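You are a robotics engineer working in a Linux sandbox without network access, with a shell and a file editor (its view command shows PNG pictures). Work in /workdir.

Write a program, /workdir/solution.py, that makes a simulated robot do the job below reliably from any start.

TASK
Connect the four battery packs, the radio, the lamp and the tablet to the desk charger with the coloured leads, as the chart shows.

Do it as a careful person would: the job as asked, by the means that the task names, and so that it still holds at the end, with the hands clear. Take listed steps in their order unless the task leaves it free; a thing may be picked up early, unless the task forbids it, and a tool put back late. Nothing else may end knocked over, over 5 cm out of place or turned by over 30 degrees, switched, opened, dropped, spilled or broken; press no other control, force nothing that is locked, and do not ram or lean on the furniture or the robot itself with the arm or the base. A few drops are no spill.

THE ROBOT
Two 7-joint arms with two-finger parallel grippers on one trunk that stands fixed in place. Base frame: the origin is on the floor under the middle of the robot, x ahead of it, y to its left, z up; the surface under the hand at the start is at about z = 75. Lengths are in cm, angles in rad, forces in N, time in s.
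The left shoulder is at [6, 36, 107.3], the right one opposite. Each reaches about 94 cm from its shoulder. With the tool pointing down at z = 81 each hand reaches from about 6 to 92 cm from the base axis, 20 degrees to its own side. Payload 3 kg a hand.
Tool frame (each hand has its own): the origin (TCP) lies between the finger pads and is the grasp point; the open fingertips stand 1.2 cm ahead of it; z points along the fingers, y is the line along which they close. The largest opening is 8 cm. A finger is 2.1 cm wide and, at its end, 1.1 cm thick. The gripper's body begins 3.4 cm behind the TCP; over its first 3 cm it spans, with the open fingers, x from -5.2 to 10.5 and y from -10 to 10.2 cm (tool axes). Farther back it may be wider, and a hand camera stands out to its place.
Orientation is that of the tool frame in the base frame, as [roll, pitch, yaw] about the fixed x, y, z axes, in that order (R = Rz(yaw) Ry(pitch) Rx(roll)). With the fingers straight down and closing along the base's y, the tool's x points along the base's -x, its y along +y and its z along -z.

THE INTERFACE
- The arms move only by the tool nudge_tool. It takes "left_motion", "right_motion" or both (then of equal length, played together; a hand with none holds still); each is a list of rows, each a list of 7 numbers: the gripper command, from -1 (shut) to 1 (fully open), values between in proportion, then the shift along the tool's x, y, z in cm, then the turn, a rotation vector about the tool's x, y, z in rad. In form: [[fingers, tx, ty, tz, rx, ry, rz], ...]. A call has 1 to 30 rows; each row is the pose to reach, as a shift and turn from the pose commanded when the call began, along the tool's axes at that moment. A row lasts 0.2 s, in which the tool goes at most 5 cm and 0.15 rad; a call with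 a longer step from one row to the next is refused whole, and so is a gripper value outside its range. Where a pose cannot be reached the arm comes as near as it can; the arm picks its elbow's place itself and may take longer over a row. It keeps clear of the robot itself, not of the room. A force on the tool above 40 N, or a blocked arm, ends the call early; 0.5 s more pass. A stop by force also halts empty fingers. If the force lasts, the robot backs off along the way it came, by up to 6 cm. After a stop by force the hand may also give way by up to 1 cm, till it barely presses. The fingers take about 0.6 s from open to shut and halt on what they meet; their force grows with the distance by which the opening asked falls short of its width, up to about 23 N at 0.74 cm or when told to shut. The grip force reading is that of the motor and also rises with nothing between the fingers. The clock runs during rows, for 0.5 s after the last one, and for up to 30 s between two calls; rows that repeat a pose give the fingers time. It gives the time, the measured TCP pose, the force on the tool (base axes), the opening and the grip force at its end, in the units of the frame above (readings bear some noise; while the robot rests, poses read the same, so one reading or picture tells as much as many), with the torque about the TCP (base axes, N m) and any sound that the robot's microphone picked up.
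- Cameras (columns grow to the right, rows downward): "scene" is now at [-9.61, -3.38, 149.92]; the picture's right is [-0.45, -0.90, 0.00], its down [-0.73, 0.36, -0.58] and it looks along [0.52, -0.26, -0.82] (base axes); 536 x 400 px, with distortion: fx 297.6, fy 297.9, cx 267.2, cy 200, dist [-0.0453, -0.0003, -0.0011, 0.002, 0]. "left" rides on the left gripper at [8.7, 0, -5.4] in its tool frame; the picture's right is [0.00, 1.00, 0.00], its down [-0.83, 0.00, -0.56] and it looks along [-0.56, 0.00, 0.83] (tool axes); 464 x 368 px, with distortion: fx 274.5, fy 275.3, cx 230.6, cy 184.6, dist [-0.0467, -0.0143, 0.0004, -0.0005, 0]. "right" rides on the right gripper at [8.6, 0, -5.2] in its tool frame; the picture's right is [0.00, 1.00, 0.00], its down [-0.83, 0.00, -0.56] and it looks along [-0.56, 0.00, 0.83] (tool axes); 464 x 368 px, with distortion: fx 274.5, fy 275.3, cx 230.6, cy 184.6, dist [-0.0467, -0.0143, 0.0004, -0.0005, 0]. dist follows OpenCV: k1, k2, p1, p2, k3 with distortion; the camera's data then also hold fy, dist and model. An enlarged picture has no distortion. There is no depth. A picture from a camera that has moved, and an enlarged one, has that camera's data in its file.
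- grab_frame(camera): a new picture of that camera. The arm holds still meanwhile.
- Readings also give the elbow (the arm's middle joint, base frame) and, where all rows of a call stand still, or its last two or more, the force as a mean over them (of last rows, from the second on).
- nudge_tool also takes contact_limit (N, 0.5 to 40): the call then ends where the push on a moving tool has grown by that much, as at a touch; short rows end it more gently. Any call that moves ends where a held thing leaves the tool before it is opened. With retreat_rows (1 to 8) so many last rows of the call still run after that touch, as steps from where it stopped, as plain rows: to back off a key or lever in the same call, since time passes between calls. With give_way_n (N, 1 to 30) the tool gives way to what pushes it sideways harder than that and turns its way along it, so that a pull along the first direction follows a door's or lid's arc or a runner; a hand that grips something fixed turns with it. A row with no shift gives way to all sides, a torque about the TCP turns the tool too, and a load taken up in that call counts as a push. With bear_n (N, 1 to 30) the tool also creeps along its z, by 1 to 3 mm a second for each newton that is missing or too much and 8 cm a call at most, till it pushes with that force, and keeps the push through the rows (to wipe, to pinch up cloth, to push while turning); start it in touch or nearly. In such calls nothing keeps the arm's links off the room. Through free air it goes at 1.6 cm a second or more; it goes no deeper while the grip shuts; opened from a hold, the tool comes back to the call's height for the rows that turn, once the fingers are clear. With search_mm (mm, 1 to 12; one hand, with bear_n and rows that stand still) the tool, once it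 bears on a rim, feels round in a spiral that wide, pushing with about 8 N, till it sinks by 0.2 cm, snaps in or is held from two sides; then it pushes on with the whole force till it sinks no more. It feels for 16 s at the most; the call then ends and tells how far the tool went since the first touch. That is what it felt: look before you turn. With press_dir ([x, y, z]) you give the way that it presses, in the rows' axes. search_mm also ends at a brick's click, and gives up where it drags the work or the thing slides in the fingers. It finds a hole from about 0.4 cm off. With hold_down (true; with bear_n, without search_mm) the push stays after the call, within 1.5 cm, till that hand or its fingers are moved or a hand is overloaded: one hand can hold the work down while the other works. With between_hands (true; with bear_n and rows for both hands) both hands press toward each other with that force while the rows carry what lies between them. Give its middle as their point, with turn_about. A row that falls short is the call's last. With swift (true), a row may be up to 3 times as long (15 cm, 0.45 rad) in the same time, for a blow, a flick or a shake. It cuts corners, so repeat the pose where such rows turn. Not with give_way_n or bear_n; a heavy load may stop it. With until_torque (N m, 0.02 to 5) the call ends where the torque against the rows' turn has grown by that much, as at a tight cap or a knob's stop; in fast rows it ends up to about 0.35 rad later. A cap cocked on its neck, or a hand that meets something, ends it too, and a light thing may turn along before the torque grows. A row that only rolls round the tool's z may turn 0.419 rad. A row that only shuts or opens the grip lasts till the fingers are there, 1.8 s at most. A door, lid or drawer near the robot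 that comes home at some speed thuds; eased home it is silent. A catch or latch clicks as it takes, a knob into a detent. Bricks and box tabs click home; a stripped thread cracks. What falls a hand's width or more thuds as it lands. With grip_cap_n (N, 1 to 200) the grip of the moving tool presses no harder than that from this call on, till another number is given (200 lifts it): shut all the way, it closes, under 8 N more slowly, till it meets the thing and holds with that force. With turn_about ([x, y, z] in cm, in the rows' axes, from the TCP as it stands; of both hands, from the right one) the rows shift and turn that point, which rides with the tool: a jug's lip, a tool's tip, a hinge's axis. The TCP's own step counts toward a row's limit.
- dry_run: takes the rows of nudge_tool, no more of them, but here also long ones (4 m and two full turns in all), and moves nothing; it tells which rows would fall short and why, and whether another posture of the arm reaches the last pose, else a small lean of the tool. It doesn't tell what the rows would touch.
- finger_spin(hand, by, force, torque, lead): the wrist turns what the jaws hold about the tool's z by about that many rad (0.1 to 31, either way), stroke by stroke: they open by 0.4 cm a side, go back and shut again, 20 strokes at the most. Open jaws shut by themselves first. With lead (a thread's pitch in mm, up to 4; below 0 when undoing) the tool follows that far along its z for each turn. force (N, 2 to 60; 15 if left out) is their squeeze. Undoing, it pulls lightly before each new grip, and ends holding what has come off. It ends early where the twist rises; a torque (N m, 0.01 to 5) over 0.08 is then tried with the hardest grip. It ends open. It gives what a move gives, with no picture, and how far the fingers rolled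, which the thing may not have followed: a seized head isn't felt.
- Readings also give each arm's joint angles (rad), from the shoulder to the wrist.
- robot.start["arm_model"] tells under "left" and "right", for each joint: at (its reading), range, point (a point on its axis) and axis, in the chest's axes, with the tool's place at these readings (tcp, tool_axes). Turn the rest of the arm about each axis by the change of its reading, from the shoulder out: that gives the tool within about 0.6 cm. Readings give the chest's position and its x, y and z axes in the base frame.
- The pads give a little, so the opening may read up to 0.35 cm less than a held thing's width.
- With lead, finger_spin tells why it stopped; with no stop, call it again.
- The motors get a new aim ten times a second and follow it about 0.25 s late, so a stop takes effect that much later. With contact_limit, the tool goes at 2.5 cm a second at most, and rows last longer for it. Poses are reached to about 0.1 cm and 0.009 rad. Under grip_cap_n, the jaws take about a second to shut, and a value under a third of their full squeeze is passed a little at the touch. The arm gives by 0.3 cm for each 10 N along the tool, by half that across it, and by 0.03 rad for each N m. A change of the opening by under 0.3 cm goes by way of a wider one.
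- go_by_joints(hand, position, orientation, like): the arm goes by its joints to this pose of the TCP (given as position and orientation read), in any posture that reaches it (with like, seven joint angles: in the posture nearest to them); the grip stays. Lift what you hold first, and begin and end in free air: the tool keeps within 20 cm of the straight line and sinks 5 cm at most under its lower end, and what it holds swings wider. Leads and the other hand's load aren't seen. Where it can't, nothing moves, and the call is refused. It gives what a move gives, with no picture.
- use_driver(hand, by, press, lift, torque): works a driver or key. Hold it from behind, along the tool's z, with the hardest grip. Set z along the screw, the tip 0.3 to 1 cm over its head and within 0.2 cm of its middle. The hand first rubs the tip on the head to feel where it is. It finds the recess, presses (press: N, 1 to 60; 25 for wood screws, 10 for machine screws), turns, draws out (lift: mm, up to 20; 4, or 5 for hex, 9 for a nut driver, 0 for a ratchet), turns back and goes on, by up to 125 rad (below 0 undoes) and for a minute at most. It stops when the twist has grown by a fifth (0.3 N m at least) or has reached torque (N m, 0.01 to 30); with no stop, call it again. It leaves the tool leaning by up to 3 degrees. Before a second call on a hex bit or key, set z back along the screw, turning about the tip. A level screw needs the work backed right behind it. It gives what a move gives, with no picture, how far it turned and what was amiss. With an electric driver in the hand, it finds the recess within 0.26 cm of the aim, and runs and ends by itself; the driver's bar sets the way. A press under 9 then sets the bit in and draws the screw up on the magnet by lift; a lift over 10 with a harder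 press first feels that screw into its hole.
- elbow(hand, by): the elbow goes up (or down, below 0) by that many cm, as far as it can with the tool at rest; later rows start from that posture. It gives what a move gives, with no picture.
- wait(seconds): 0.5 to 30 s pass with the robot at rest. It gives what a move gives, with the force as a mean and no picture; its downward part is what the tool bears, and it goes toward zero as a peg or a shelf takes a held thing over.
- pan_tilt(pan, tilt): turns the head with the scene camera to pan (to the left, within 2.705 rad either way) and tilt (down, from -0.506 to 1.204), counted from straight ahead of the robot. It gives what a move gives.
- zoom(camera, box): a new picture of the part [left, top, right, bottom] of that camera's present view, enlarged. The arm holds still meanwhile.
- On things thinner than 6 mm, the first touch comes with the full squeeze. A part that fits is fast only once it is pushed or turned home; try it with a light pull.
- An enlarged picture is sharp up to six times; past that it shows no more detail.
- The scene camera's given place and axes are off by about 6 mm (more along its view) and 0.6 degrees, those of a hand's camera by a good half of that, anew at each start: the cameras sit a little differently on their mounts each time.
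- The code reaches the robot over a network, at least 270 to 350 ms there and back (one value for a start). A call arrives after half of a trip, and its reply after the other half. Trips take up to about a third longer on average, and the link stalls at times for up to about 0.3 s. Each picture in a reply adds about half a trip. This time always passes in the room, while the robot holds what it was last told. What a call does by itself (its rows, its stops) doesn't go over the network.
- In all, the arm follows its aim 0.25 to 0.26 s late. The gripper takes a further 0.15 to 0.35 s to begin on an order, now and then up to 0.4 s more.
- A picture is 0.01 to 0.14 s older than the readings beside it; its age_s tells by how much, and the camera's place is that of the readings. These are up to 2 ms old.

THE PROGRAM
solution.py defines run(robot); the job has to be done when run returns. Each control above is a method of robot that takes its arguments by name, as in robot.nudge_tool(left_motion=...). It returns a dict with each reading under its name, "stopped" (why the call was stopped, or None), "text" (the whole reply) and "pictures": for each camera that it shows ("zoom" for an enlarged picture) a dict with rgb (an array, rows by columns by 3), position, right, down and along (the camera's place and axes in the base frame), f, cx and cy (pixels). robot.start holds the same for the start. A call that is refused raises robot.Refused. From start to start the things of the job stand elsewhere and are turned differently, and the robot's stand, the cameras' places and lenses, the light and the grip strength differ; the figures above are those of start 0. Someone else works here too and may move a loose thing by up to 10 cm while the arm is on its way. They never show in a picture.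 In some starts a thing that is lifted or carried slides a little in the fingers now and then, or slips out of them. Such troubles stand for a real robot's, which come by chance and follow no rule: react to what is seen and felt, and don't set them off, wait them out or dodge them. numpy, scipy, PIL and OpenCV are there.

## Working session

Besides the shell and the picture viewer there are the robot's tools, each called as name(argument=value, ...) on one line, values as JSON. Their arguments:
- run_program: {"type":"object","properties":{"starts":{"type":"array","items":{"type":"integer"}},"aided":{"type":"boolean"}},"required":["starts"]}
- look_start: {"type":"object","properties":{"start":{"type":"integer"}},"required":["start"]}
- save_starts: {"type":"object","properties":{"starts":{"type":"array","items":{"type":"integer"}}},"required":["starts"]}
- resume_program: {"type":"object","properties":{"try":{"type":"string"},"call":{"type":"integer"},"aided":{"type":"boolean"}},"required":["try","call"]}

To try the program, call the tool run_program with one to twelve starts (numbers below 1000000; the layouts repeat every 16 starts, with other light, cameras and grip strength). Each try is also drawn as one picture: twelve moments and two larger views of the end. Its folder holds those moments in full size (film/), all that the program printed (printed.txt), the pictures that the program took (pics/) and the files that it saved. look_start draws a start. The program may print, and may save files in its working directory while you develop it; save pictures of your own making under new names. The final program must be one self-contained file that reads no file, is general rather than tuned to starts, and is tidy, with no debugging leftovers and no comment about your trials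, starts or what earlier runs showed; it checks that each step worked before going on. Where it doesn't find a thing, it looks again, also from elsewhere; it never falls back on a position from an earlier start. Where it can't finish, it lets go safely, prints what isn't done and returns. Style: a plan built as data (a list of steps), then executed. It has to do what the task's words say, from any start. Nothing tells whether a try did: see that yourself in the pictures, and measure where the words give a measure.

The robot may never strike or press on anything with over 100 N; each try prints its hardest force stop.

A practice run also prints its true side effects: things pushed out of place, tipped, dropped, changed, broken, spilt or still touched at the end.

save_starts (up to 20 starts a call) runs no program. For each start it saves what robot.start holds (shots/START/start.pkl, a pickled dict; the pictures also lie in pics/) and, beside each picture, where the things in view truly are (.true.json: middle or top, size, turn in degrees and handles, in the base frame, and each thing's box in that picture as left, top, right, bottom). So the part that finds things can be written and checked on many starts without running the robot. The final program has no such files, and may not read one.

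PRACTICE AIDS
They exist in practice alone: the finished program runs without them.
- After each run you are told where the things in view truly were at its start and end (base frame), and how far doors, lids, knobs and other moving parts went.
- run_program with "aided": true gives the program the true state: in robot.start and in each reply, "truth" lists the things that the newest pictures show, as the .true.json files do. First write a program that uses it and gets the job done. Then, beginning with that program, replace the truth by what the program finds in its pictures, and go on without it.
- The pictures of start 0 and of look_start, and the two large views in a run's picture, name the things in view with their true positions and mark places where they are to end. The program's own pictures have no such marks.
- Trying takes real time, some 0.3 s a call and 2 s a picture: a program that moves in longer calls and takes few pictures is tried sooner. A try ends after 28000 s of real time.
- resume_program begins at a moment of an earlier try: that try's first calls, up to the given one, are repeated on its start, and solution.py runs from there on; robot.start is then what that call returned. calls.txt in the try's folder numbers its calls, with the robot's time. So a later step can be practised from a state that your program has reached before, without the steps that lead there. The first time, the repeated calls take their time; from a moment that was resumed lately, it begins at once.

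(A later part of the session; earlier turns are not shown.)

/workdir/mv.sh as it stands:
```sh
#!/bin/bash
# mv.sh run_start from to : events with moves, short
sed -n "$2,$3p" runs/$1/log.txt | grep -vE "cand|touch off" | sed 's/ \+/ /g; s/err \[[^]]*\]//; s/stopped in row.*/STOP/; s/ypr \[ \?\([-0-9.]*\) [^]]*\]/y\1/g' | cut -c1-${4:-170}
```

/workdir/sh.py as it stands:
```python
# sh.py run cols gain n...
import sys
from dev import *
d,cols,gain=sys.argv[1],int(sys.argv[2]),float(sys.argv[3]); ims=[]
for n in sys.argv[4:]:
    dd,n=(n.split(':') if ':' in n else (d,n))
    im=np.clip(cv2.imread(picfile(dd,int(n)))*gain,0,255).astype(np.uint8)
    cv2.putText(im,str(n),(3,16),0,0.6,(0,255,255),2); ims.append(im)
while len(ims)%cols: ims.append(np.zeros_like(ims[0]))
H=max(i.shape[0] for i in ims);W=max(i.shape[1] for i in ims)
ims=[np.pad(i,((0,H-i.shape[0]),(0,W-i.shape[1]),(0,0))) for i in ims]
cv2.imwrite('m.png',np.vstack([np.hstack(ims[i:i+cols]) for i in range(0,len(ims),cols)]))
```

View /workdir/m.png

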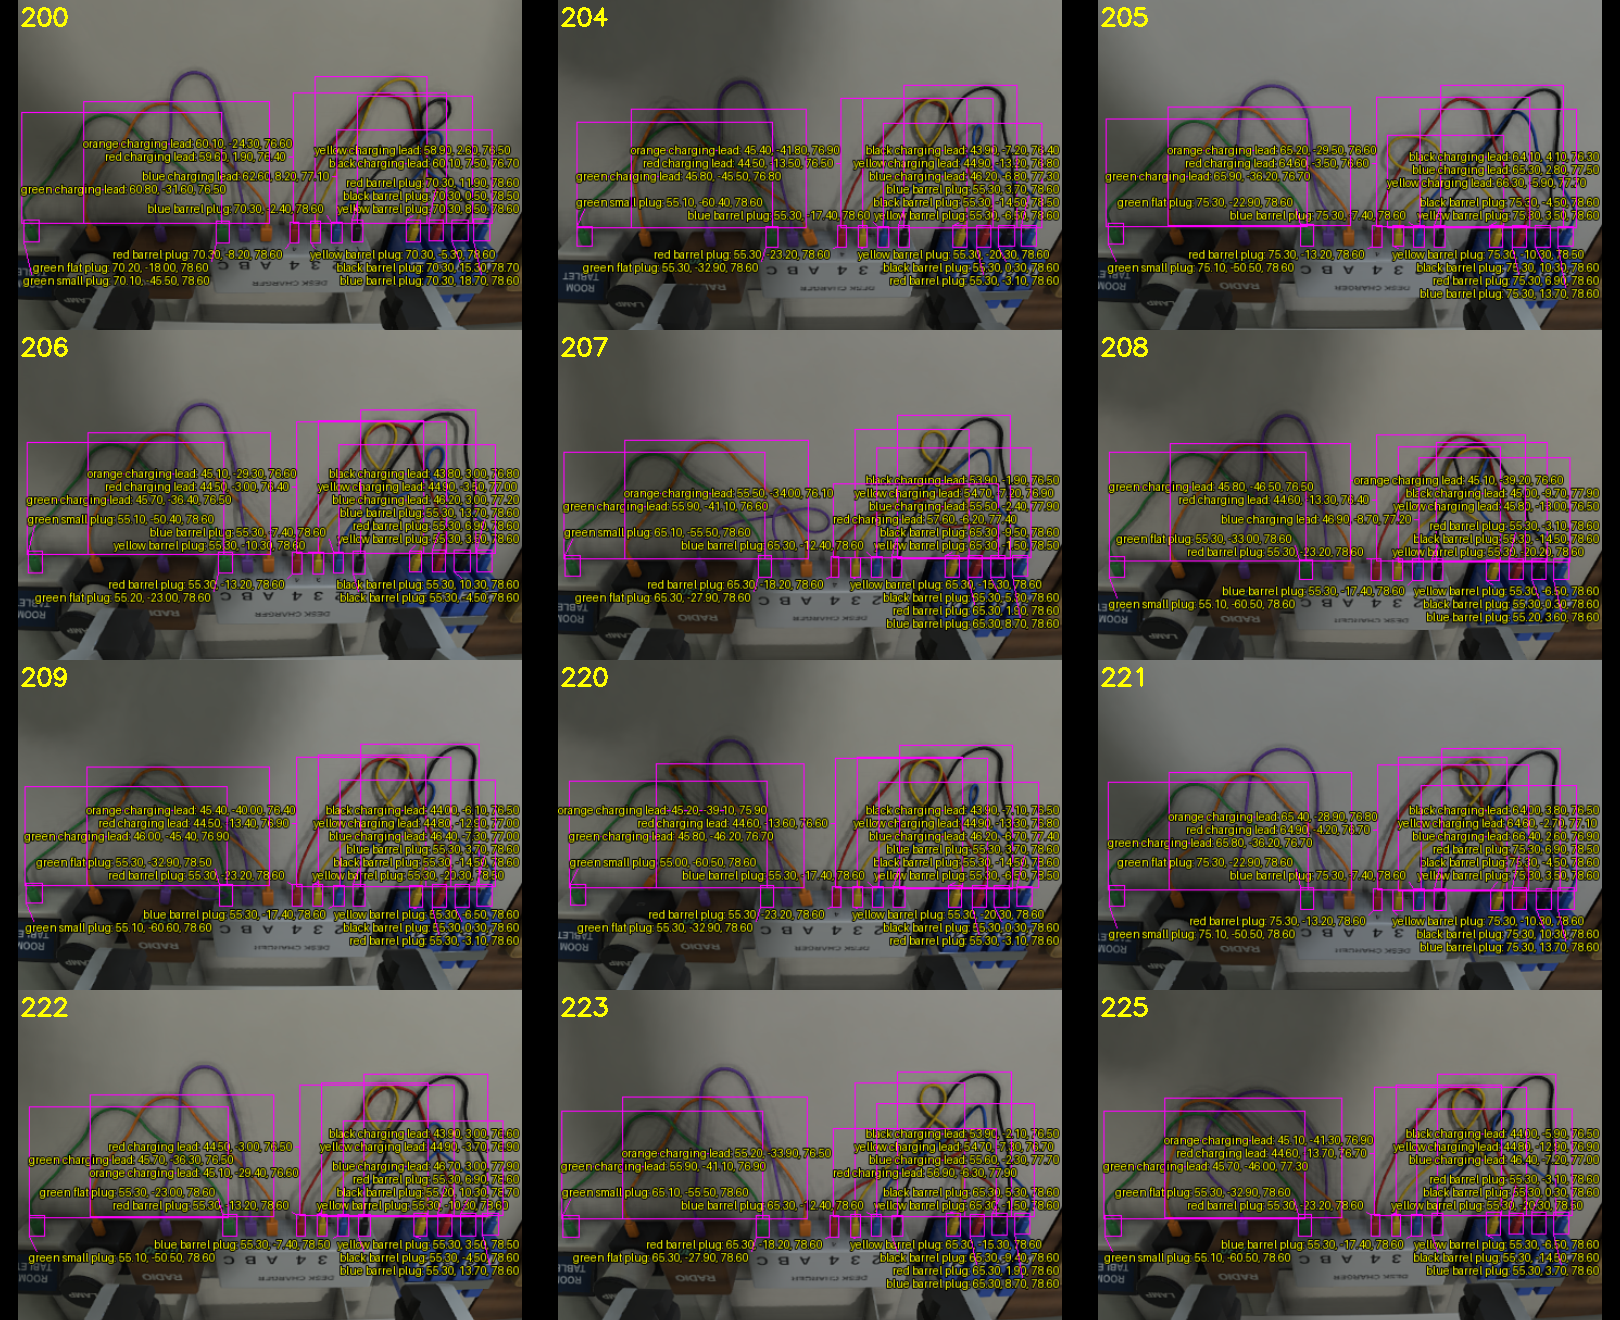

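```bash
cd /workdir && sed -n '535,548p' runs/032_start220/log.txt | cut -c1-420; echo; ./mv.sh 032_start220 1005 1050 130; grep CHECK runs/032_start220/log.txt | cut -c1-150; grep -n "heard" runs/032_start220/log.txt | tail -3 | cut -c150-600
```

```text
    grasp red cable [ 32.92 -27.6   75.24] ypr [-1.46  0.    0.  ] m0.00 ([0.0, 0.0, 0.0, 1.4, 0.0, 1.2, 0.0], 3.6)
    grasp red cable [ 33.28 -28.82  75.24] ypr [-1.33  0.    0.  ] m0.00 ([0.0, 0.3, 0.0, 1.4, 0.0, 1.2, 0.0], 5.25)
    grasp red cable [ 33.88 -29.24  75.24] ypr [-1.05  0.    0.  ] m0.00 ([0.0, -0.25, 0.0, 1.4, 0.0, 1.2, 0.3], 6.74)
    grasp red cable [ 35.01 -29.86  75.24] ypr [-0.7  0.   0. ] m0.00 ([0.0, 0.0, 0.0, 1.4, 0.0, 1.2, -0.3], 6.11)
    grasp red cable [ 35.95 -30.18  75.24] ypr [-0.51  0.    0.  ] m0.00 ([0.0, 0.0, 0.0, 1.4, 0.0, 1.2, -0.3], 7.24)
    drag 0 4 [ 35.18 -12.58  76.34] -> [ 29.53 -12.04  75.04] 0.3 0.8
    496s reach [ 35.28 -12.79  80.83] [ 0.97 -0.    0.01] err [ 0.1  -0.21 -0.01] F [-0.3, -0.1, 1.0] w 1.61 q [-1.0, -0.6, 1.9, 2.7, 1.3, 0.6, -1.2]  
    498s close_on [ 35.3  -12.65  77.86] [ 0.97 -0.    0.01] err [ 0.12 -0.07  0.09] F [0.1, 0.8, 0.2] w 1.61 q [-1.1, -0.7, 2.1, 2.6, 1.4, 0.6, -1.2]  
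    501s settle [ 35.12 -12.5   76.22] [ 0.96  0.   -0.  ] err [-0.06  0.08 -0.05] F [0.0, -0.5, 0.2] w 1.61 q [-1.2, -0.7, 2.1, 2.6, 1.4, 0.6, -1.3] stopped in row 10 (right hand): the force on the tool passed its limit at 40 N (the readings are from after th 
    touch off [-0.06  0.08 -0.05]
    503s close_on [ 35.13 -12.5   76.22] [ 0.96  0.   -0.  ] err [0.01 0.   0.  ] F [0.0, -0.7, -0.4] w 0.19 q [-1.2, -0.7, 2.1, 2.6, 1.4, 0.6, -1.3]  
    507s drag_out [ 29.64 -12.18  77.55] [ 0.3 -0.   0. ] err [ 0.11 -0.14  0.01] F [-0.3, -0.5, -0.3] w 0.19 q [-0.9, -0.6, 2.1, 2.7, 1.5, 0.6, -0.5]  
    509s drag_out [ 29.54 -12.06  76.74] [ 0.3 -0.   0. ] err [ 0.01 -0.02 -0.  ] F [0.3, 0.1, -0.9] w 0.19 q [-0.9, -0.7, 2.1, 2.7, 1.5, 0.6, -0.5]  
    511s let_go [ 29.54 -12.05  76.75] [ 0.3 -0.   0. ] err [ 0.01 -0.01  0.01] F [0.2, -0.3, -0.3] w 1.18 q [-0.9, -0.7, 2.1, 2.7, 1.5, 0.6, -0.5]  

 found {'tablet': green small [ 40.44 -44.36 75.52] y-0.92 m0.94}
 grasp green small [ 40.44 -44.36 75.52] y-0.92 m0.94 ([0.0, 0.55, 0.0, 2.05, 0.0, 1.2, 0.0], 2.51)
 swing 0 0.46 [ 39.19 -42.74 81.21]
 1149s reach [ 39.29 -42.81 80.94] [-0.91 -0.01 0.55]  F [0.4, 0.7, 0.7] w 2.48 q [1.7, 1.0, -1.1, 2.8, 2.1, 0.3, -0.4] 
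 PIC 84 look
 second look green small [ 40.44 -44.37 75.49] y-0.92 m0.93 green small [ 40.44 -44.37 75.48] y-0.92 m0.92
 grasp green small [ 40.44 -44.37 75.49] y-0.92 m0.93 ([0.0, 0.55, 0.0, 2.05, 0.0, 1.2, 0.0], 2.5)
 1153s close_on [ 39.35 -42.74 78.04] [-0.92 -0.01 0.55]  F [-0.6, 0.4, 0.6] w 2.48 q [1.6, 1.1, -1.0, 2.7, 2.2, 0.4, -0.4] 
 1155s settle [ 39.13 -42.8 76.73] [-0.92 -0.01 0.55]  F [0.3, -1.0, -0.1] w 2.48 q [1.6, 1.1, -0.9, 2.7, 2.2, 0.4, -0.4] 
 1158s close_on [ 39.1 -42.8 76.9] [-0.92 -0.01 0.55]  F [-0.4, -0.1, 4.4] w 1.18 q [1.6, 1.1, -0.9, 2.7, 2.2, 0.4, -0.4] 
 1159s pick [ 39.03 -42.8 78.58] [-0.92 -0.01 0.55]  F [-0.3, 0.0, -0.1] w 1.17 q [1.6, 1.1, -1.0, 2.7, 2.2, 0.4, -0.4] 
 swing 0 0.65 [ 39.2 -42.74 83.04]
 1164s reach [ 39.14 -42.84 83.1 ] [-0.48 0.08 0.25]  F [0.8, -0.6, -0.9] w 1.18 q [1.7, 0.8, -1.3, 2.8, 1.6, 0.5, -0.7] STOP
CAUGHT
 swing 0 0.95 [ 39.14 -42.84 83.1 ]
 1166s reach [ 39.23 -42.86 83.18] [-0.26 0.07 0.08]  F [0.6, -1.1, -0.4] w 1.17 q [1.6, 0.8, -1.4, 2.8, 1.4, 0.7, -0.8] STOP
 1168s reach [ 39.25 -42.88 83.14] [-0.13 0.04 -0.01]  F [0.5, 0.3, -0.7] w 1.17 q [1.6, 0.7, -1.4, 2.8, 1.3, 0.7, -0.9] STOP
CAUGHT
 1170s reach [ 39.26 -42.68 83.1 ] [-0. 0. -0.1]  F [0.8, 0.2, 0.0] w 1.17 q [1.5, 0.7, -1.4, 2.8, 1.1, 0.8, -1.0] 
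TROUBLE the lead or the hand caught on something
 swing 0 0.77 [ 38.83 -47.04 79.08]
 1172s reach [ 39.07 -44.78 83.09] [ 0. -0. 0.18]  F [0.8, 0.6, -0.1] w 1.17 q [1.5, 0.6, -1.4, 2.8, 1.6, 0.6, -1.3] STOP
 1177s lower [ 39.07 -44.8 77.62] [ 0. -0. 0.17]  F [0.0, 0.0, 0.5] w 1.17 q [1.2, 0.7, -1.1, 2.7, 1.8, 0.6, -1.5] STOP
 1179s let_go [ 39.07 -44.8 77.63] [ 0. -0. 0.17]  F [0.0, -0.4, -0.3] w 2.07 q [1.2, 0.7, -1.1, 2.7, 1.8, 0.6, -1.5] 
 1181s let_go [ 39.03 -44.81 79.76] [ 0. -0. 0.17]  F [0.1, 1.2, 1.1] w 2.07 q [1.3, 0.6, -1.2, 2.8, 1.7, 0.6, -1.5] 
STEP deliver tablet green misses 0
 1182s look_down [ 39.11 -44.72 82.97] [ 0. -0. 0.17]  F [0.7, -0.3, 0.1] w 2.07 q [1.5, 0.6, -1.4, 2.8, 1.5, 0.5, -1.3] 
 1186s reach [ 41.6 -44.85 91.75] [-0. 0. -0.25]  F [0.3, 0.2, 0.0] w 7.99 q [1.6, 0.8, -1.7, 2.6, 0.8, 1.1, -0.8] 
 PIC 85 look
 found {'tablet': green small [ 42.56 -46.85 75.51] y-0.56 m0.95}
 grasp green small [ 42.56 -46.85 75.51] y-0.56 m0.95 ([0.0, 0.55, 0.0, 2.05, 0.0, 1.2, 0.0], 1.44)
 swing 1 0.71 [ 40.82 -45.76 81.21]
 1189s reach [ 41.6 -44.83 91.76] [ 0. 0. -0.25]  F [0.6, -0.4, -0.3] w 2.54 q [1.5, 0.8, -1.7, 2.6, 0.8, 1.1, -0.8] 
 1190s reach [ 41.62 -44.8 91.75] [ 0. 0. -0.25]  F [-0.2, 0.7, 0.3] w 2.54 q [1.5, 0.9, -1.7, 2.6, 0.9, 1.2, -0.9] 
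 1194s reach [ 40.79 -45.85 81.21] [-0.56 0. 0.55]  F [0.2, 0.1, -0.1] w 2.54 q [1.6, 1.1, -1.2, 2.8, 2.3, 0.6, -1.0] 
 PIC 86 look
 second look green small [ 42.58 -46.84 75.47] y-0.56 m0.93 green small [ 42.58 -46.84 75.46] y-0.56 m0.93
 grasp green small [ 42.58 -46.84 75.47] y-0.56 m0.93 ([0.0, 0.55, 0.0, 2.05, 0.0, 1.2, 0.0], 1.44)
CHECK pack 1 blue round [56.65  3.77 78.65] ypr [ 0.   -0.    0.01] m0.76 [ 0.13  0.02 -0.  ]
CHECK pack 2 black round [56.75  0.36 78.65] ypr [ 0.01 -0.    0.01] m0.73 [ 0.22  0.01 -0.  ]
CHECK pack 3 red round [56.67 -3.06 78.65] ypr [-0.01 -0.   -0.01] m0.77 [ 0.15 -0.   -0.  ]
CHECK pack 4 yellow round [56.62 -6.45 78.66] ypr [-0.01 -0.   -0.01] m0.75 [ 0.09 -0.   -0.  ]
CHECK port 1 black round [ 56.76 -14.42  78.61] ypr [-0.   -0.    0.01] m0.70 [ 0.24  0.03 -0.  ]
CHECK port 2 blue round [ 56.67 -17.33  78.61] ypr [-0. -0.  0.] m0.81 [ 0.14  0.02 -0.  ]
CHECK port 3 yellow round [ 56.66 -20.26  78.61] ypr [-0.01 -0.   -0.  ] m0.80 [ 0.13 -0.01 -0.  ]
CHECK port 4 red round [ 56.66 -23.17  78.62] ypr [-0.01 -0.   -0.01] m0.77 [ 0.13 -0.01 -0.  ]
CHECK port A orange flat [ 56.39 -27.2   78.61] ypr [ 0.16 -0.    0.  ] m0.83 [-0.16 -0.14 -0.01]
CHECK port B purple flat [ 56.45 -29.98  78.63] ypr [0.04 0.   0.  ] m0.81 [-0.08 -0.    0.  ]
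CHECK port C green flat [ 56.51 -32.84  78.63] ypr [-0. -0. -0.] m0.79 [-0.01  0.04 -0.  ]
CHECK radio purple small [ 56.51 -41.62  78.65] ypr [-0. -0.  0.] m0.82 [-0.01  0.04  0.  ]
CHECK lamp orange small [ 56.79 -50.86  78.64] ypr [-0.19 -0.01 -0.  ] m0.59 [ 0.27  0.38 -0.02]
CHECK lamp orange small [ 56.15 -51.11  78.66] ypr [-0.18  0.01  0.01] m0.67 [-0.37  0.13  0.  ]
CHECK tablet green small [ 56.41 -60.57  78.65] ypr [-0.08 -0.   -0.  ] m0.84 [-0.13  0.07 -0.  ]
.2] stopped in row 19 (right hand): the force on the tool changed by as much as was asked; the commanded pose now  ['heard: snap']
0.9] stopped in row 5 (right hand): the force on the tool changed by as much as was asked; the commanded pose now l ['heard: pop']
, -2.0] stopped in row 14 (right hand): the force on the tool changed by as much as was asked; the commanded pose now  ['heard: snap']
```

```bash
cd /workdir && grep -n "PIC\|CHECK" runs/032_start220/log.txt | tail -26 | cut -c1-60 | grep PIC; ls runs/032_start220 runs/032_start220/film; python sh.py 032_start220 3 1.6 83 85 91 92 93
```

```text
1003:    PIC 83 look
1012:    PIC 84 look
1037:    PIC 85 look
1048:    PIC 86 look
1061:    PIC 87 look
1075:    PIC 88 look
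1081:    PIC 89 look
1087:    PIC 90 look
1092:    PIC 91 look
1096:    PIC 92 look
1099:    PIC 93 look
runs/032_start220:
calls.txt
desk.pkl
film
film.png
log.txt
pics
pics.pkl
printed.txt
solution.py
tint.pkl

runs/032_start220/film:
00_0s.png
01_38s.png
02_94s.png
03_142s.png
04_205s.png
05_301s.png
06_416s.png
07_582s.png
08_808s.png
09_948s.png
10_1123s.png
11_1266s.png
```

View /workdir/m.png

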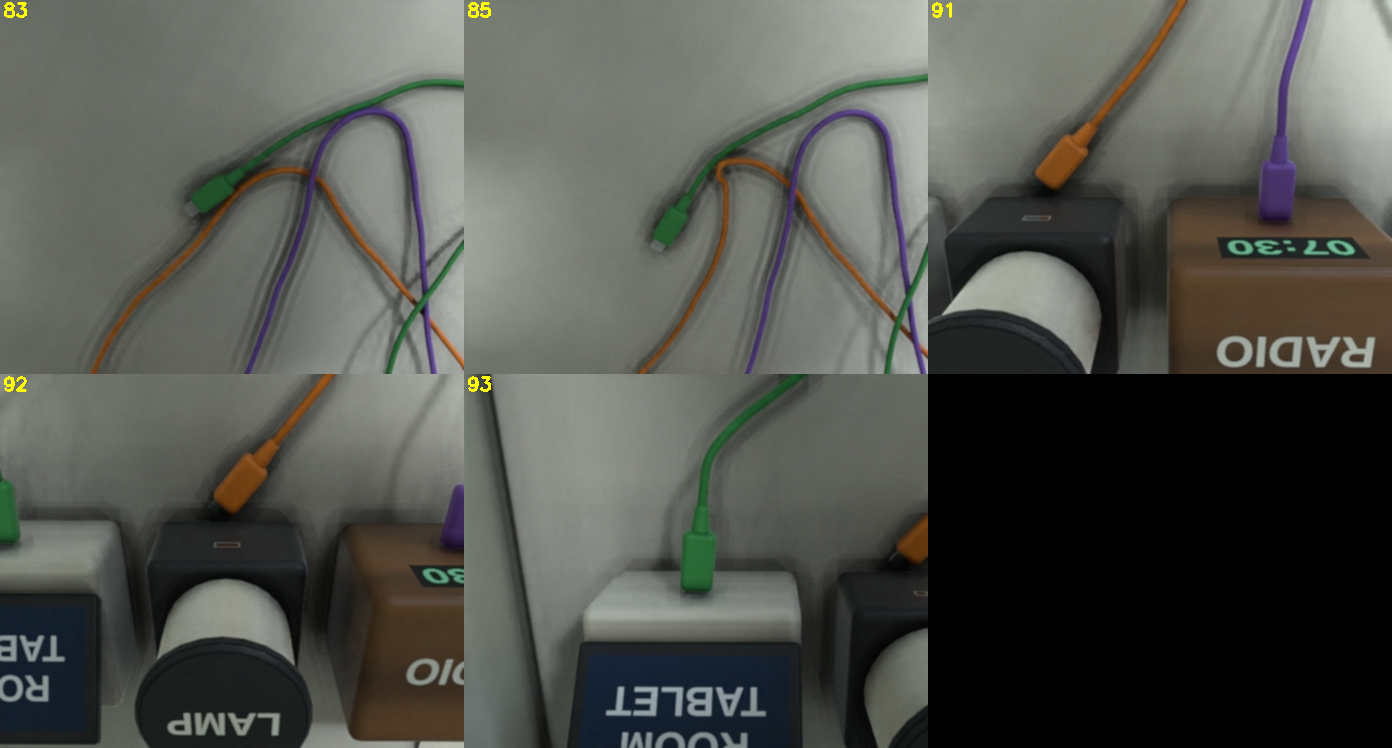

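```bash
cd /workdir && cat src/30_plugs.py src/20_sockets.py src/10_view.py; cat dev.py
```

```text
# ---------------------------------------------------------------- plugs

# length, width and height of the body, length of the metal tip
PLUG_SIZES = {"round": (2.4, 1.1, 1.1, 0.9), "flat": (2.3, 1.6, 0.9, 0.95), "small": (2.3, 1.3, 0.9, 0.7),
              "cable": (2.8, 0.4, 0.4, 0.0)}
BOOT_LENGTH, CABLE_RADIUS, BODY_ROUNDING = 0.95, 0.2, 0.2
MAP_STEP = 0.1

# how far a plug's pose may be off before a picture: along, aside, up, roll, pitch, yaw
LYING = np.array([1.0, 1.0, 0.1, 0.06, 0.05, 0.5])
LEANING = np.array([1.0, 1.0, 0.5, 0.4, 0.2, 0.5])
HELD = np.array([0.25, 0.04, 0.4, 0.02, 0.2, 0.02])
SEATED = np.array([0.6, 0.1, 0.05, 0.03, 0.03, 0.05])


class Plug:
    """A plug's pose: `front` is the middle of its body's front, the first of its `axes` points along the tip.

    `spin` turns the body of a round plug about its tip, which makes no difference to the socket.
    """

    def __init__(self, colour, kind, front, axes, spin=0.0):
        self.colour, self.kind, self.front, self.axes, self.spin, self.match = colour, kind, front, axes, spin, 0.0
        self.length, self.width, self.height, self.tip = PLUG_SIZES[kind]
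        self.yaw, self.roll = np.arctan2(axes[1, 0], axes[0, 0]), -np.arctan2(axes[2, 1], axes[2, 2])
        self.pitch, self.tilted = np.arcsin(axes[2, 0]), kind != "round" and abs(self.roll) > 0.2
        self.middle = self.point(-self.length / 2)
    def __repr__(self):  #DBG
        return f"{self.colour} {self.kind} {self.front} ypr {Rotation.from_matrix(self.axes).as_euler('ZYX')} m{self.match:.2f}"  #DBG

    def point(self, along):
        return self.front + along * self.axes[:, 0]

    def at(self, front, axes):
        return Plug(self.colour, self.kind, front, axes, self.spin)

    def moved(self, by):
        return self.at(self.front + self.axes @ by[:3], self.axes @ Rotation.from_rotvec(by[3:]).as_matrix())

    def seen_from(self, position, rotation):
        """The plug in the frame of a hand with this pose."""
        return self.at((self.front - position) @ rotation, rotation.T @ self.axes)

    def carried_by(self, position, rotation):
        """A held plug in the base frame, for this pose of the hand."""
        return self.at(position + rotation @ self.front, rotation @ self.axes)

    def hand_pose(self, front, axes):
        """The pose of the hand that puts a held plug there."""
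        rotation = axes @ self.axes.T
        return front - rotation @ self.front, rotation

    def corners(self, margin=0.0):
        half = np.array([self.length, self.width, self.height]) / 2 + margin
        return self.middle + grid(*np.outer(half, [-1, 1])).reshape(-1, 3) @ (self.axes @ turning(0, self.spin)).T

    def parts(self):
        """Body, boot and the cable's beginning, each as the points of a convex core and a radius around it."""
        ring = np.roll(heading(np.arange(8) * np.pi / 4), 1, -1) @ self.axes.T
        rear, end = self.point(-self.length), self.point(-self.length - BOOT_LENGTH)
        return [(self.corners(-BODY_ROUNDING), BODY_ROUNDING), (np.r_[rear + 0.38 * ring, end + 0.26 * ring], 0.0),
                (np.array([end, end - self.axes[:, 0]]), CABLE_RADIUS)]


def level(yaw=0.0, pitch=0.0, roll=0.0):
    """The axes of a plug that was level and pointed ahead, after the hand has turned it by these angles."""
    return attitude(yaw, pitch, roll) @ attitude().T


def hull_distance(points, corners):
    """Signed distance of plane points from the convex hull of `corners`."""
    start = corners[cv2.convexHull(corners.astype(np.float32), returnPoints=False)[:, 0]]
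    ex, ey = (np.roll(start, -1, 0) - start).T[..., None]
    dx, dy = points[:, 0] - start[:, :1], points[:, 1] - start[:, 1:]
    along = np.clip((dx * ex + dy * ey) / (ex * ex + ey * ey + 1e-9), 0, 1)
    distance = np.sqrt(((dx - along * ex) ** 2 + (dy - along * ey) ** 2).min(0))
    side = dx * ey - dy * ex
    return np.where((side < 0).all(0) | (side > 0).all(0), -distance, distance)


class Outline:
    """What a picture shows within `reach` of a plug, on a plane through it that faces the camera."""

    STEP = 0.06

    def __init__(self, view, plug, reach):
        self.eye, self.centre = view.position, plug.middle
        self.sight = (self.centre - self.eye) / np.linalg.norm(self.centre - self.eye)
        across = np.cross(view.axes[:, 1], self.sight)
        across /= np.linalg.norm(across)
        self.plane = np.array([across, np.cross(self.sight, across)])
        solid = np.concatenate([self.flatten(core)[0] for core, _ in plug.parts()[:2]])
        spans = [np.arange(low - reach - 0.2, high + reach + 0.2, self.STEP) for low, high in zip(solid.min(0), solid.max(0))]
        flat = np.stack(np.meshgrid(*spans, indexing="ij"), -1)
        own, seen = view.sample(self.centre + flat @ self.plane, view.masks[plug.colour])
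        hidden = view.sample(self.centre + flat @ self.plane, view.covered(plug.colour))[0]
        if plug.colour == "black":
            own = ndimage.grey_closing(own, 7)
        self.points, usable = flat.reshape(-1, 2), (seen & (hidden < 0.3)).ravel()
        distance = self.distance(plug, 2)
        self.visible = usable[distance < 0].mean()
        cable, scale = self.flatten(np.array([plug.point(-plug.length - BOOT_LENGTH - more) for more in (0.4, 2.5)]))
        usable &= (distance < reach) & ((hull_distance(self.points, cable) > 0.45 * scale) | (distance < -0.1))
        self.points, self.own = self.points[usable], own.ravel()[usable]

    def flatten(self, points):
        rays = points - self.eye
        scale = (self.centre - self.eye) @ self.sight / (rays @ self.sight)
        return rays @ self.plane.T * scale[:, None], scale.mean()

    def distance(self, plug, count=3):
        flat = [(*self.flatten(core), radius) for core, radius in plug.parts()[:count]]
        return np.min([hull_distance(self.points, core) - radius * scale for core, scale, radius in flat], 0)


def fit_plug(prior, views, spread):
    """The pose that matches the plug's outline in the pictures best; `spread` is how far `prior` may be off."""
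    by = np.zeros(6)
    for reach, softness in ((0.7, 0.16), (0.45, 0.09), (0.3, 0.06)):
        plug = prior.moved(by)
        outlines = [Outline(view, plug, reach) for view in views]
        if min(len(outline.own) for outline in outlines) < 80:
            return plug
        own = np.concatenate([outline.own for outline in outlines])
        distance, *nudged = [np.concatenate([outline.distance(pose) for outline in outlines])
                             for pose in [plug] + [prior.moved(by + nudge) for nudge in 0.02 * np.eye(6)]]
        slope, weight, change = (np.array(nudged) - distance).T / 0.02, 6 * softness, np.zeros(6)
        for _ in range(6):
            edge = np.tanh((distance + slope @ change) / softness)
            jacobian = slope * (0.5 * (edge * edge - 1) / softness)[:, None]
            change -= np.linalg.solve(weight * jacobian.T @ jacobian + np.diag(spread ** -2.0),
                                      weight * jacobian.T @ (0.5 - 0.5 * edge - own) + (by + change) / spread ** 2)
            change = np.clip(change, -reach, reach)
        by += change
    plug = prior.moved(by)
    overlaps = [np.array([0.5 - 0.5 * np.tanh(outline.distance(plug) / softness), outline.own]) for outline in outlines]
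    plug.match = min(pair.min(0).sum() / (pair.max(0).sum() + 1e-6) for pair in overlaps)
    plug.match *= min(1, 0.4 + max(outline.visible for outline in outlines))
    return plug


def plug_filters(yaw):
    """Averaging kernels for the two halves of a plug's body, its boot, and the places that it leaves free."""
    span = np.arange(-26, 27) * MAP_STEP
    x, y = np.meshgrid(span, span, indexing="ij")
    along, aside = x * np.cos(yaw) + y * np.sin(yaw), np.abs(y * np.cos(yaw) - x * np.sin(yaw))
    zones = ((0, 1.0, 0, 0.46), (-1.0, 0, 0, 0.46), (-2.5, -1.4, 0, 0.2), (1.6, 2.3, 0, 0.46), (-2.4, -1.7, 0.55, 0.9))
    masks = [(along > a) & (along <= b) & (aside >= c) & (aside < d) for a, b, c, d in zones]
    return [(mask / mask.sum()).astype(np.float32).ravel() for mask in masks]


PLUG_YAWS = np.arange(-18, 18) * np.pi / 18
PLUG_FILTERS = np.array([plug_filters(yaw) for yaw in PLUG_YAWS]).transpose(1, 2, 0)


def spot_plugs(view, colour, kinds, table):
    """What may be plugs of that colour on `table` (a grid MAP_STEP apart), each as {kind: its fit as that kind}."""
    own, seen = view.sample(table + 0.6 * UP, view.masks[colour])
    if colour == "black":
        own = ndimage.grey_closing(own, 4)
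    own = np.pad(own * seen, 26)
    filled = np.maximum(own, 0.5 * np.pad(view.sample(table + 0.6 * UP, view.covered(colour))[0] * seen, 26))
    solid = ndimage.uniform_filter(own, 9)[26:-26:2, 26:-26:2]
    spots = 2 * np.argwhere(solid > 0.45)[np.argsort(-solid[solid > 0.45])[:1200]]
    if not len(spots):
        return []
    own, filled = (np.array([image[i:i + 53, j:j + 53].ravel() for i, j in spots]) for image in (own, filled))
    front, rear, boot, ahead, beside = PLUG_FILTERS
    score = np.minimum(filled @ front, filled @ rear) + 0.4 * filled @ boot - 0.6 * own @ ahead - 0.5 * own @ beside
    found, tried = [], []
    for n in np.argsort(-score.max(1)):
        middle, yaw = table[tuple(spots[n])], PLUG_YAWS[score[n].argmax()]
        if score[n].max() < 0.7 or len(tried) == 4:
            break
        if all(np.linalg.norm(middle - other) > 1.1 for other in tried):
            tried.append(middle)
            guesses = [Plug(colour, kind, middle + heading(yaw) * 1.15 + UP * PLUG_SIZES[kind][2] / 2, level(yaw))
                       for kind in set(kinds)]
            found.append({guess.kind: fit_plug(guess, [view], LYING) for guess in guesses})
            log("      cand", round(float(score[n].max()), 2), list(found[-1].values()))  #DBG
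    return found


def best_plugs(spotted, kinds):
    """Of the spotted ones, the different plugs that match the kinds best; one for each kind, or None."""
    def worth(plugs):
        real = [plug for plug in plugs if plug]
        if any(np.linalg.norm(a.middle - b.middle) < 1.0 for a, b in itertools.combinations(real, 2)):
            return -1
        return sum(plug.match - 0.66 for plug in real)

    return max(itertools.product(*([None] + [fits[kind] for fits in spotted] for kind in kinds)), key=worth)
# ---------------------------------------------------------------- sockets

SOCKET_OPENINGS = {"round": (0.62, 0.62), "flat": (1.32, 0.54), "small": (0.93, 0.37)}
FACE_STEP = 0.025


def socket_filters(kind):
    """Averaging kernels for the four sides of a socket's light rim and three parts of its dark inside."""
    width, height = SOCKET_OPENINGS[kind]
    y, z = np.meshgrid(np.arange(-36, 37) * FACE_STEP, np.arange(-20, 21) * FACE_STEP, indexing="ij")
    if kind == "round":
        outside, sideways = np.hypot(y, z) - width / 2, np.abs(y) > np.abs(z)
    else:
        beyond_y, beyond_z = np.abs(y) - width / 2, np.abs(z) - height / 2
        outside, sideways = np.maximum(beyond_y, beyond_z), beyond_y > beyond_z
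    rim, inside = (outside > 0.01) & (outside < 0.09), outside < -0.06
    third = (width - 0.12) / 6
    rims = [rim & sideways & (y > 0), rim & sideways & (y < 0), rim & ~sideways & (z > 0), rim & ~sideways & (z < 0)]
    insides = [inside & (y > third), inside & (y < -third), inside & (np.abs(y) <= third)]
    edge = np.exp(-((outside - 0.05) / 0.04) ** 2) - np.exp(-((outside + 0.05) / 0.04) ** 2)
    return [[(m / m.sum()).astype(np.float32) for m in part] for part in (rims, insides)] + [edge - edge.mean()]


def spot_sockets(view, face_x, y_range, z_range):
    """The sockets that one picture shows on the upright plane through the devices' faces."""
    ys, zs = np.arange(*y_range, FACE_STEP), np.arange(*z_range, FACE_STEP)
    ys = ys[view.sample(grid(face_x, ys, zs[[0, -1]]))[1].any(1) & (np.abs(ys - view.position[1]) < 28)]
    if len(ys) < 100:
        return []
    face, seen = view.sample(grid(face_x, ys, zs))
    seen = ndimage.minimum_filter(seen, (73, 41), mode="constant")
    light = np.log(face.mean(-1) + 6)
    found = []
    for kind in SOCKET_OPENINGS:
        rims, insides, edge = socket_filters(kind)
        score = (np.min([cv2.filter2D(light, -1, k) for k in rims], 0)
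                 - np.max([cv2.filter2D(light, -1, k) for k in insides], 0)) * seen
        sharp = cv2.filter2D(light, -1, edge.astype(np.float32))
        for i, j in peaks(score, 0.18, 25):
            near = sharp[i - 4:i + 5, j - 4:j + 5]
            di, dj = ndimage.center_of_mass(np.maximum(near - 0.8 * near.max(), 0) + 1e-9)
            point = np.array([face_x, ys[i] + (di - 4) * FACE_STEP, zs[j] + (dj - 4) * FACE_STEP])
            around = np.concatenate([face[i - 36:i - 30, j - 8:j + 9], face[i + 31:i + 37, j - 8:j + 9]])
            found.append({"kind": kind, "score": score[i, j], "point": point, "view": view,
                          "pixel": view.project(point), "face": np.median(around, (0, 1))})
    found.sort(key=lambda s: -s["score"])
    return [s for n, s in enumerate(found) if all(np.linalg.norm(s["point"] - t["point"]) > 0.9 for t in found[:n])]
# ---------------------------------------------------------------- pictures

class View:
    """A picture with its camera; `mount` corrects its given place and axes, `hidden` are hulls to ignore."""

    def __init__(self, picture, mount, hidden):
        self.picture, self.hidden = picture, hidden
        self.rgb = np.asarray(picture["rgb"], np.float32)
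        self.focal = np.array([picture["f"], picture.get("fy", picture["f"])], float)
        self.centre = np.array([picture["cx"], picture["cy"]], float)
        dist = picture.get("dist")
        self.dist = np.zeros(5) if dist is None else np.asarray(dist, float)
        self.set_mount(mount)

    def set_mount(self, mount):
        self.mount = mount  #DBG
        axes = np.array([self.picture[k] for k in ("right", "down", "along")], float).T
        self.position = np.asarray(self.picture["position"], float) + axes @ mount[:3]
        self.axes = axes @ Rotation.from_rotvec(mount[3:6]).as_matrix()

    def project(self, points):
        q = (np.asarray(points, float) - self.position) @ self.axes
        depth = np.maximum(q[..., 2], 0.5)
        x, y = q[..., 0] / depth, q[..., 1] / depth
        k1, k2, p1, p2, k3 = self.dist
        r2 = np.minimum(x * x + y * y, 1.6)
        gain = 1 + r2 * (k1 + r2 * (k2 + r2 * k3))
        xd = x * gain + 2 * p1 * x * y + p2 * (r2 + 2 * x * x)
        yd = y * gain + 2 * p2 * x * y + p1 * (r2 + 2 * y * y)
        return np.stack([xd, yd], -1) * self.focal + self.centre

    def rays(self, pixels):
        matrix = np.array([[self.focal[0], 0, self.centre[0]], [0, self.focal[1], self.centre[1]], [0, 0, 1]])
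        xy = cv2.undistortPoints(np.asarray(pixels, float).reshape(-1, 1, 2), matrix, self.dist)[:, 0]
        return np.c_[xy, np.ones(len(xy))] @ self.axes.T

    def on_plane(self, pixels, axis, value):
        """Where the pixels' rays meet the plane `coordinate[axis] == value`."""
        rays = self.rays(pixels)
        return self.position + rays * ((value - self.position[axis]) / rays[:, axis])[:, None]

    def sample(self, points, image=None):
        """The picture (or an image of its size) at a grid of points, and which of them are in it."""
        image = self.rgb if image is None else image
        uv = self.project(points).astype(np.float32)
        height, width = image.shape[:2]
        inside = (uv[..., 0] >= 0) & (uv[..., 0] <= width - 1) & (uv[..., 1] >= 0) & (uv[..., 1] <= height - 1)
        return cv2.remap(image, uv[..., 0], uv[..., 1], cv2.INTER_LINEAR, borderMode=cv2.BORDER_REPLICATE), inside

    def mask_of(self, hulls):
        mask = np.zeros(self.rgb.shape[:2], np.float32)
        for corners in hulls:
            if ((corners - self.position) @ self.axes[:, 2]).min() > 1:
                cv2.fillConvexPoly(mask, cv2.convexHull(self.project(corners).round().astype(np.int32)), 1.0)
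        return mask

    def sort_colours(self, tint, table):
        """Works out the colour masks; `tint` is the table's colour in this camera, `table` are points on it."""
        self.blocked = self.mask_of(self.hidden)
        shade, seen = self.sample(table)
        shade = shade[seen & (self.sample(table, self.blocked)[0] == 0)] / tint
        brightness = np.percentile(shade.min(-1), 70) if len(shade) > 20 else 0.7
        white = tint * np.clip(brightness, 0.3, 2.0)
        self.masks = colour_masks(cv2.GaussianBlur(self.rgb, (0, 0), 0.6), white)
        for mask in self.masks.values():
            mask *= 1 - self.blocked
        self.coloured = sum(self.masks[colour] for colour in HUES)
        return self

    def doubt_around(self, plug):
        """Hides what misleads about a held plug: its own cable beside it, and its top where that mirrors the room."""
        own = self.masks[plug.colour]
        size = int((plug.height - 0.15) * self.focal[0] / np.linalg.norm(plug.middle - self.position)) | 1
        solid = (ndimage.grey_closing(own, size // 4) > 0.4).astype(np.uint8)
        thick = cv2.morphologyEx(solid, cv2.MORPH_OPEN, cv2.getStructuringElement(cv2.MORPH_ELLIPSE, (size, size)))
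        cable = ndimage.binary_dilation(ndimage.binary_erosion(solid > thick, iterations=size // 10), iterations=size // 5)
        top = grid([-plug.length, 0.1], [-plug.width / 2, plug.width / 2], [plug.height / 2 - 0.2, plug.height / 2])
        glare = self.mask_of([plug.front + top.reshape(-1, 3) @ plug.axes.T]) * (own < 0.8)
        self.blocked = np.max([self.blocked, glare, cable * (1 - self.mask_of([plug.corners(-0.1)]))], 0)
        return self

    def others(self, colour):
        """Where leads of another colour are; black ones are left out, as shadows look like them."""
        return np.minimum(self.coloured - (0 if colour == "black" else self.masks[colour]), 1)

    def covered(self, colour):
        """Where something of this colour may be hidden."""
        return np.maximum(self.others(colour), self.blocked)


def peaks(score, floor, size):
    rows, cols = np.nonzero((score == ndimage.maximum_filter(score, size)) & (score > floor))
    return sorted(zip(rows, cols), key=lambda at: -score[at])
import glob,pickle,re,sys,json,time
for f in sorted(glob.glob('/workdir/src/*.py')): exec(compile(open(f).read(),f,'exec'))
np.set_printoptions(precision=3,suppress=True,linewidth=200)
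def L(s,n,run='009'): return list(pickle.load(open(f'runs/{run}_start{s}/{n}.pkl','rb'))['pictures'].values())[0]
def rough(s): return [float(x) for x in re.search(r'ROUGH (\S+) (\S+)',open(f'runs/009_start{s}/printed.txt').read()).groups()]
S9=(0,2,5,7,8,10,13,14)
def draw(v,plugs,k=2,gain=1.5):
    im=cv2.resize(np.clip(v.rgb*gain,0,255).astype(np.uint8)[...,::-1],None,fx=k,fy=k,interpolation=cv2.INTER_CUBIC)
    for p in plugs:
        h=cv2.convexHull(((v.project(p.corners())+.5)*k-.5).round().astype(np.int32)); cv2.polylines(im,[h],True,(255,255,255),1)
        u=(v.project(p.point(1.5))*k).astype(int); cv2.putText(im,f'{p.kind[0]}{p.match:.2f}',(int(u[0])-20,int(u[1])+8),0,.45,(0,255,255),1)
    return im
def picfile(d,n): return [f for f in sorted(glob.glob(f'runs/{d}/pics/*.png'),key=lambda f:int(f.split('/')[-1].split('_')[0])) if '/000_' not in f][n]
def V(d,n):
    p,m,h=pickle.load(open(f'runs/{d}/pics.pkl','rb'))[n]
    return View(dict(p,rgb=cv2.imread(picfile(d,n))[...,::-1]),m,h)
def state(s):
    d=f'runs/0{19 if s<8 else 20}_start{s}'
    w=Worker.__new__(Worker); w.desk=Desk(pickle.load(open(d+'/desk.pkl','rb'))[1]); st,leads=pickle.load(open(d+'/state.pkl','rb'))
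    w.desk.leads={c:np.pad(l,((0,0),(0,max(0,w.desk.table.shape[1]-l.shape[1]))))[:,:w.desk.table.shape[1]] for c,l in leads.items()}; w.lying={}; w.colour_of={}; w.partner={}; w.misses=0; w.held=None
    for k,(c,kind,f,a,m) in st.items(): w.lying[k]=Plug(c,kind,f,a); w.lying[k].match=m
    for colour,(port,device) in {'red': ('port 4', 'pack 3'), 'orange': ('port A', 'lamp'), 'yellow': ('port 3', 'pack 4'), 'green': ('port C', 'tablet'), 'blue': ('port 2', 'pack 1'), 'purple': ('port B', 'radio'), 'black': ('port 1', 'pack 2')}.items():
        w.colour_of.update({port: colour, device: colour}); w.partner.update({port: device, device: port}); w.desk.expect_loop(colour,(port,device))
    return w
BGR={'red':(0,0,220),'orange':(0,130,255),'yellow':(0,210,230),'green':(0,160,0),'blue':(220,80,0),'purple':(200,0,150),'black':(0,0,0)}
def mapimg(w,k=0.5):
    d=w.desk; im=np.full((*d.table.shape[:2],3),235.,np.float32)
    for c in COLOURS[::-1]: a=d.leads[c][...,None]; im=im*(1-a)+a*np.array(BGR[c])
    im=np.pad(im,((0,12),(0,0),(0,0)),constant_values=180).astype(np.uint8)
    for s,p in d.sockets.items(): cv2.circle(im,(int((p[1]-d.table[0,0,1])*10),im.shape[0]-7),6,BGR[w.colour_of[s]],-1)
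    return cv2.resize(im[::-1,::-1],None,fx=k,fy=k,interpolation=cv2.INTER_AREA)
```

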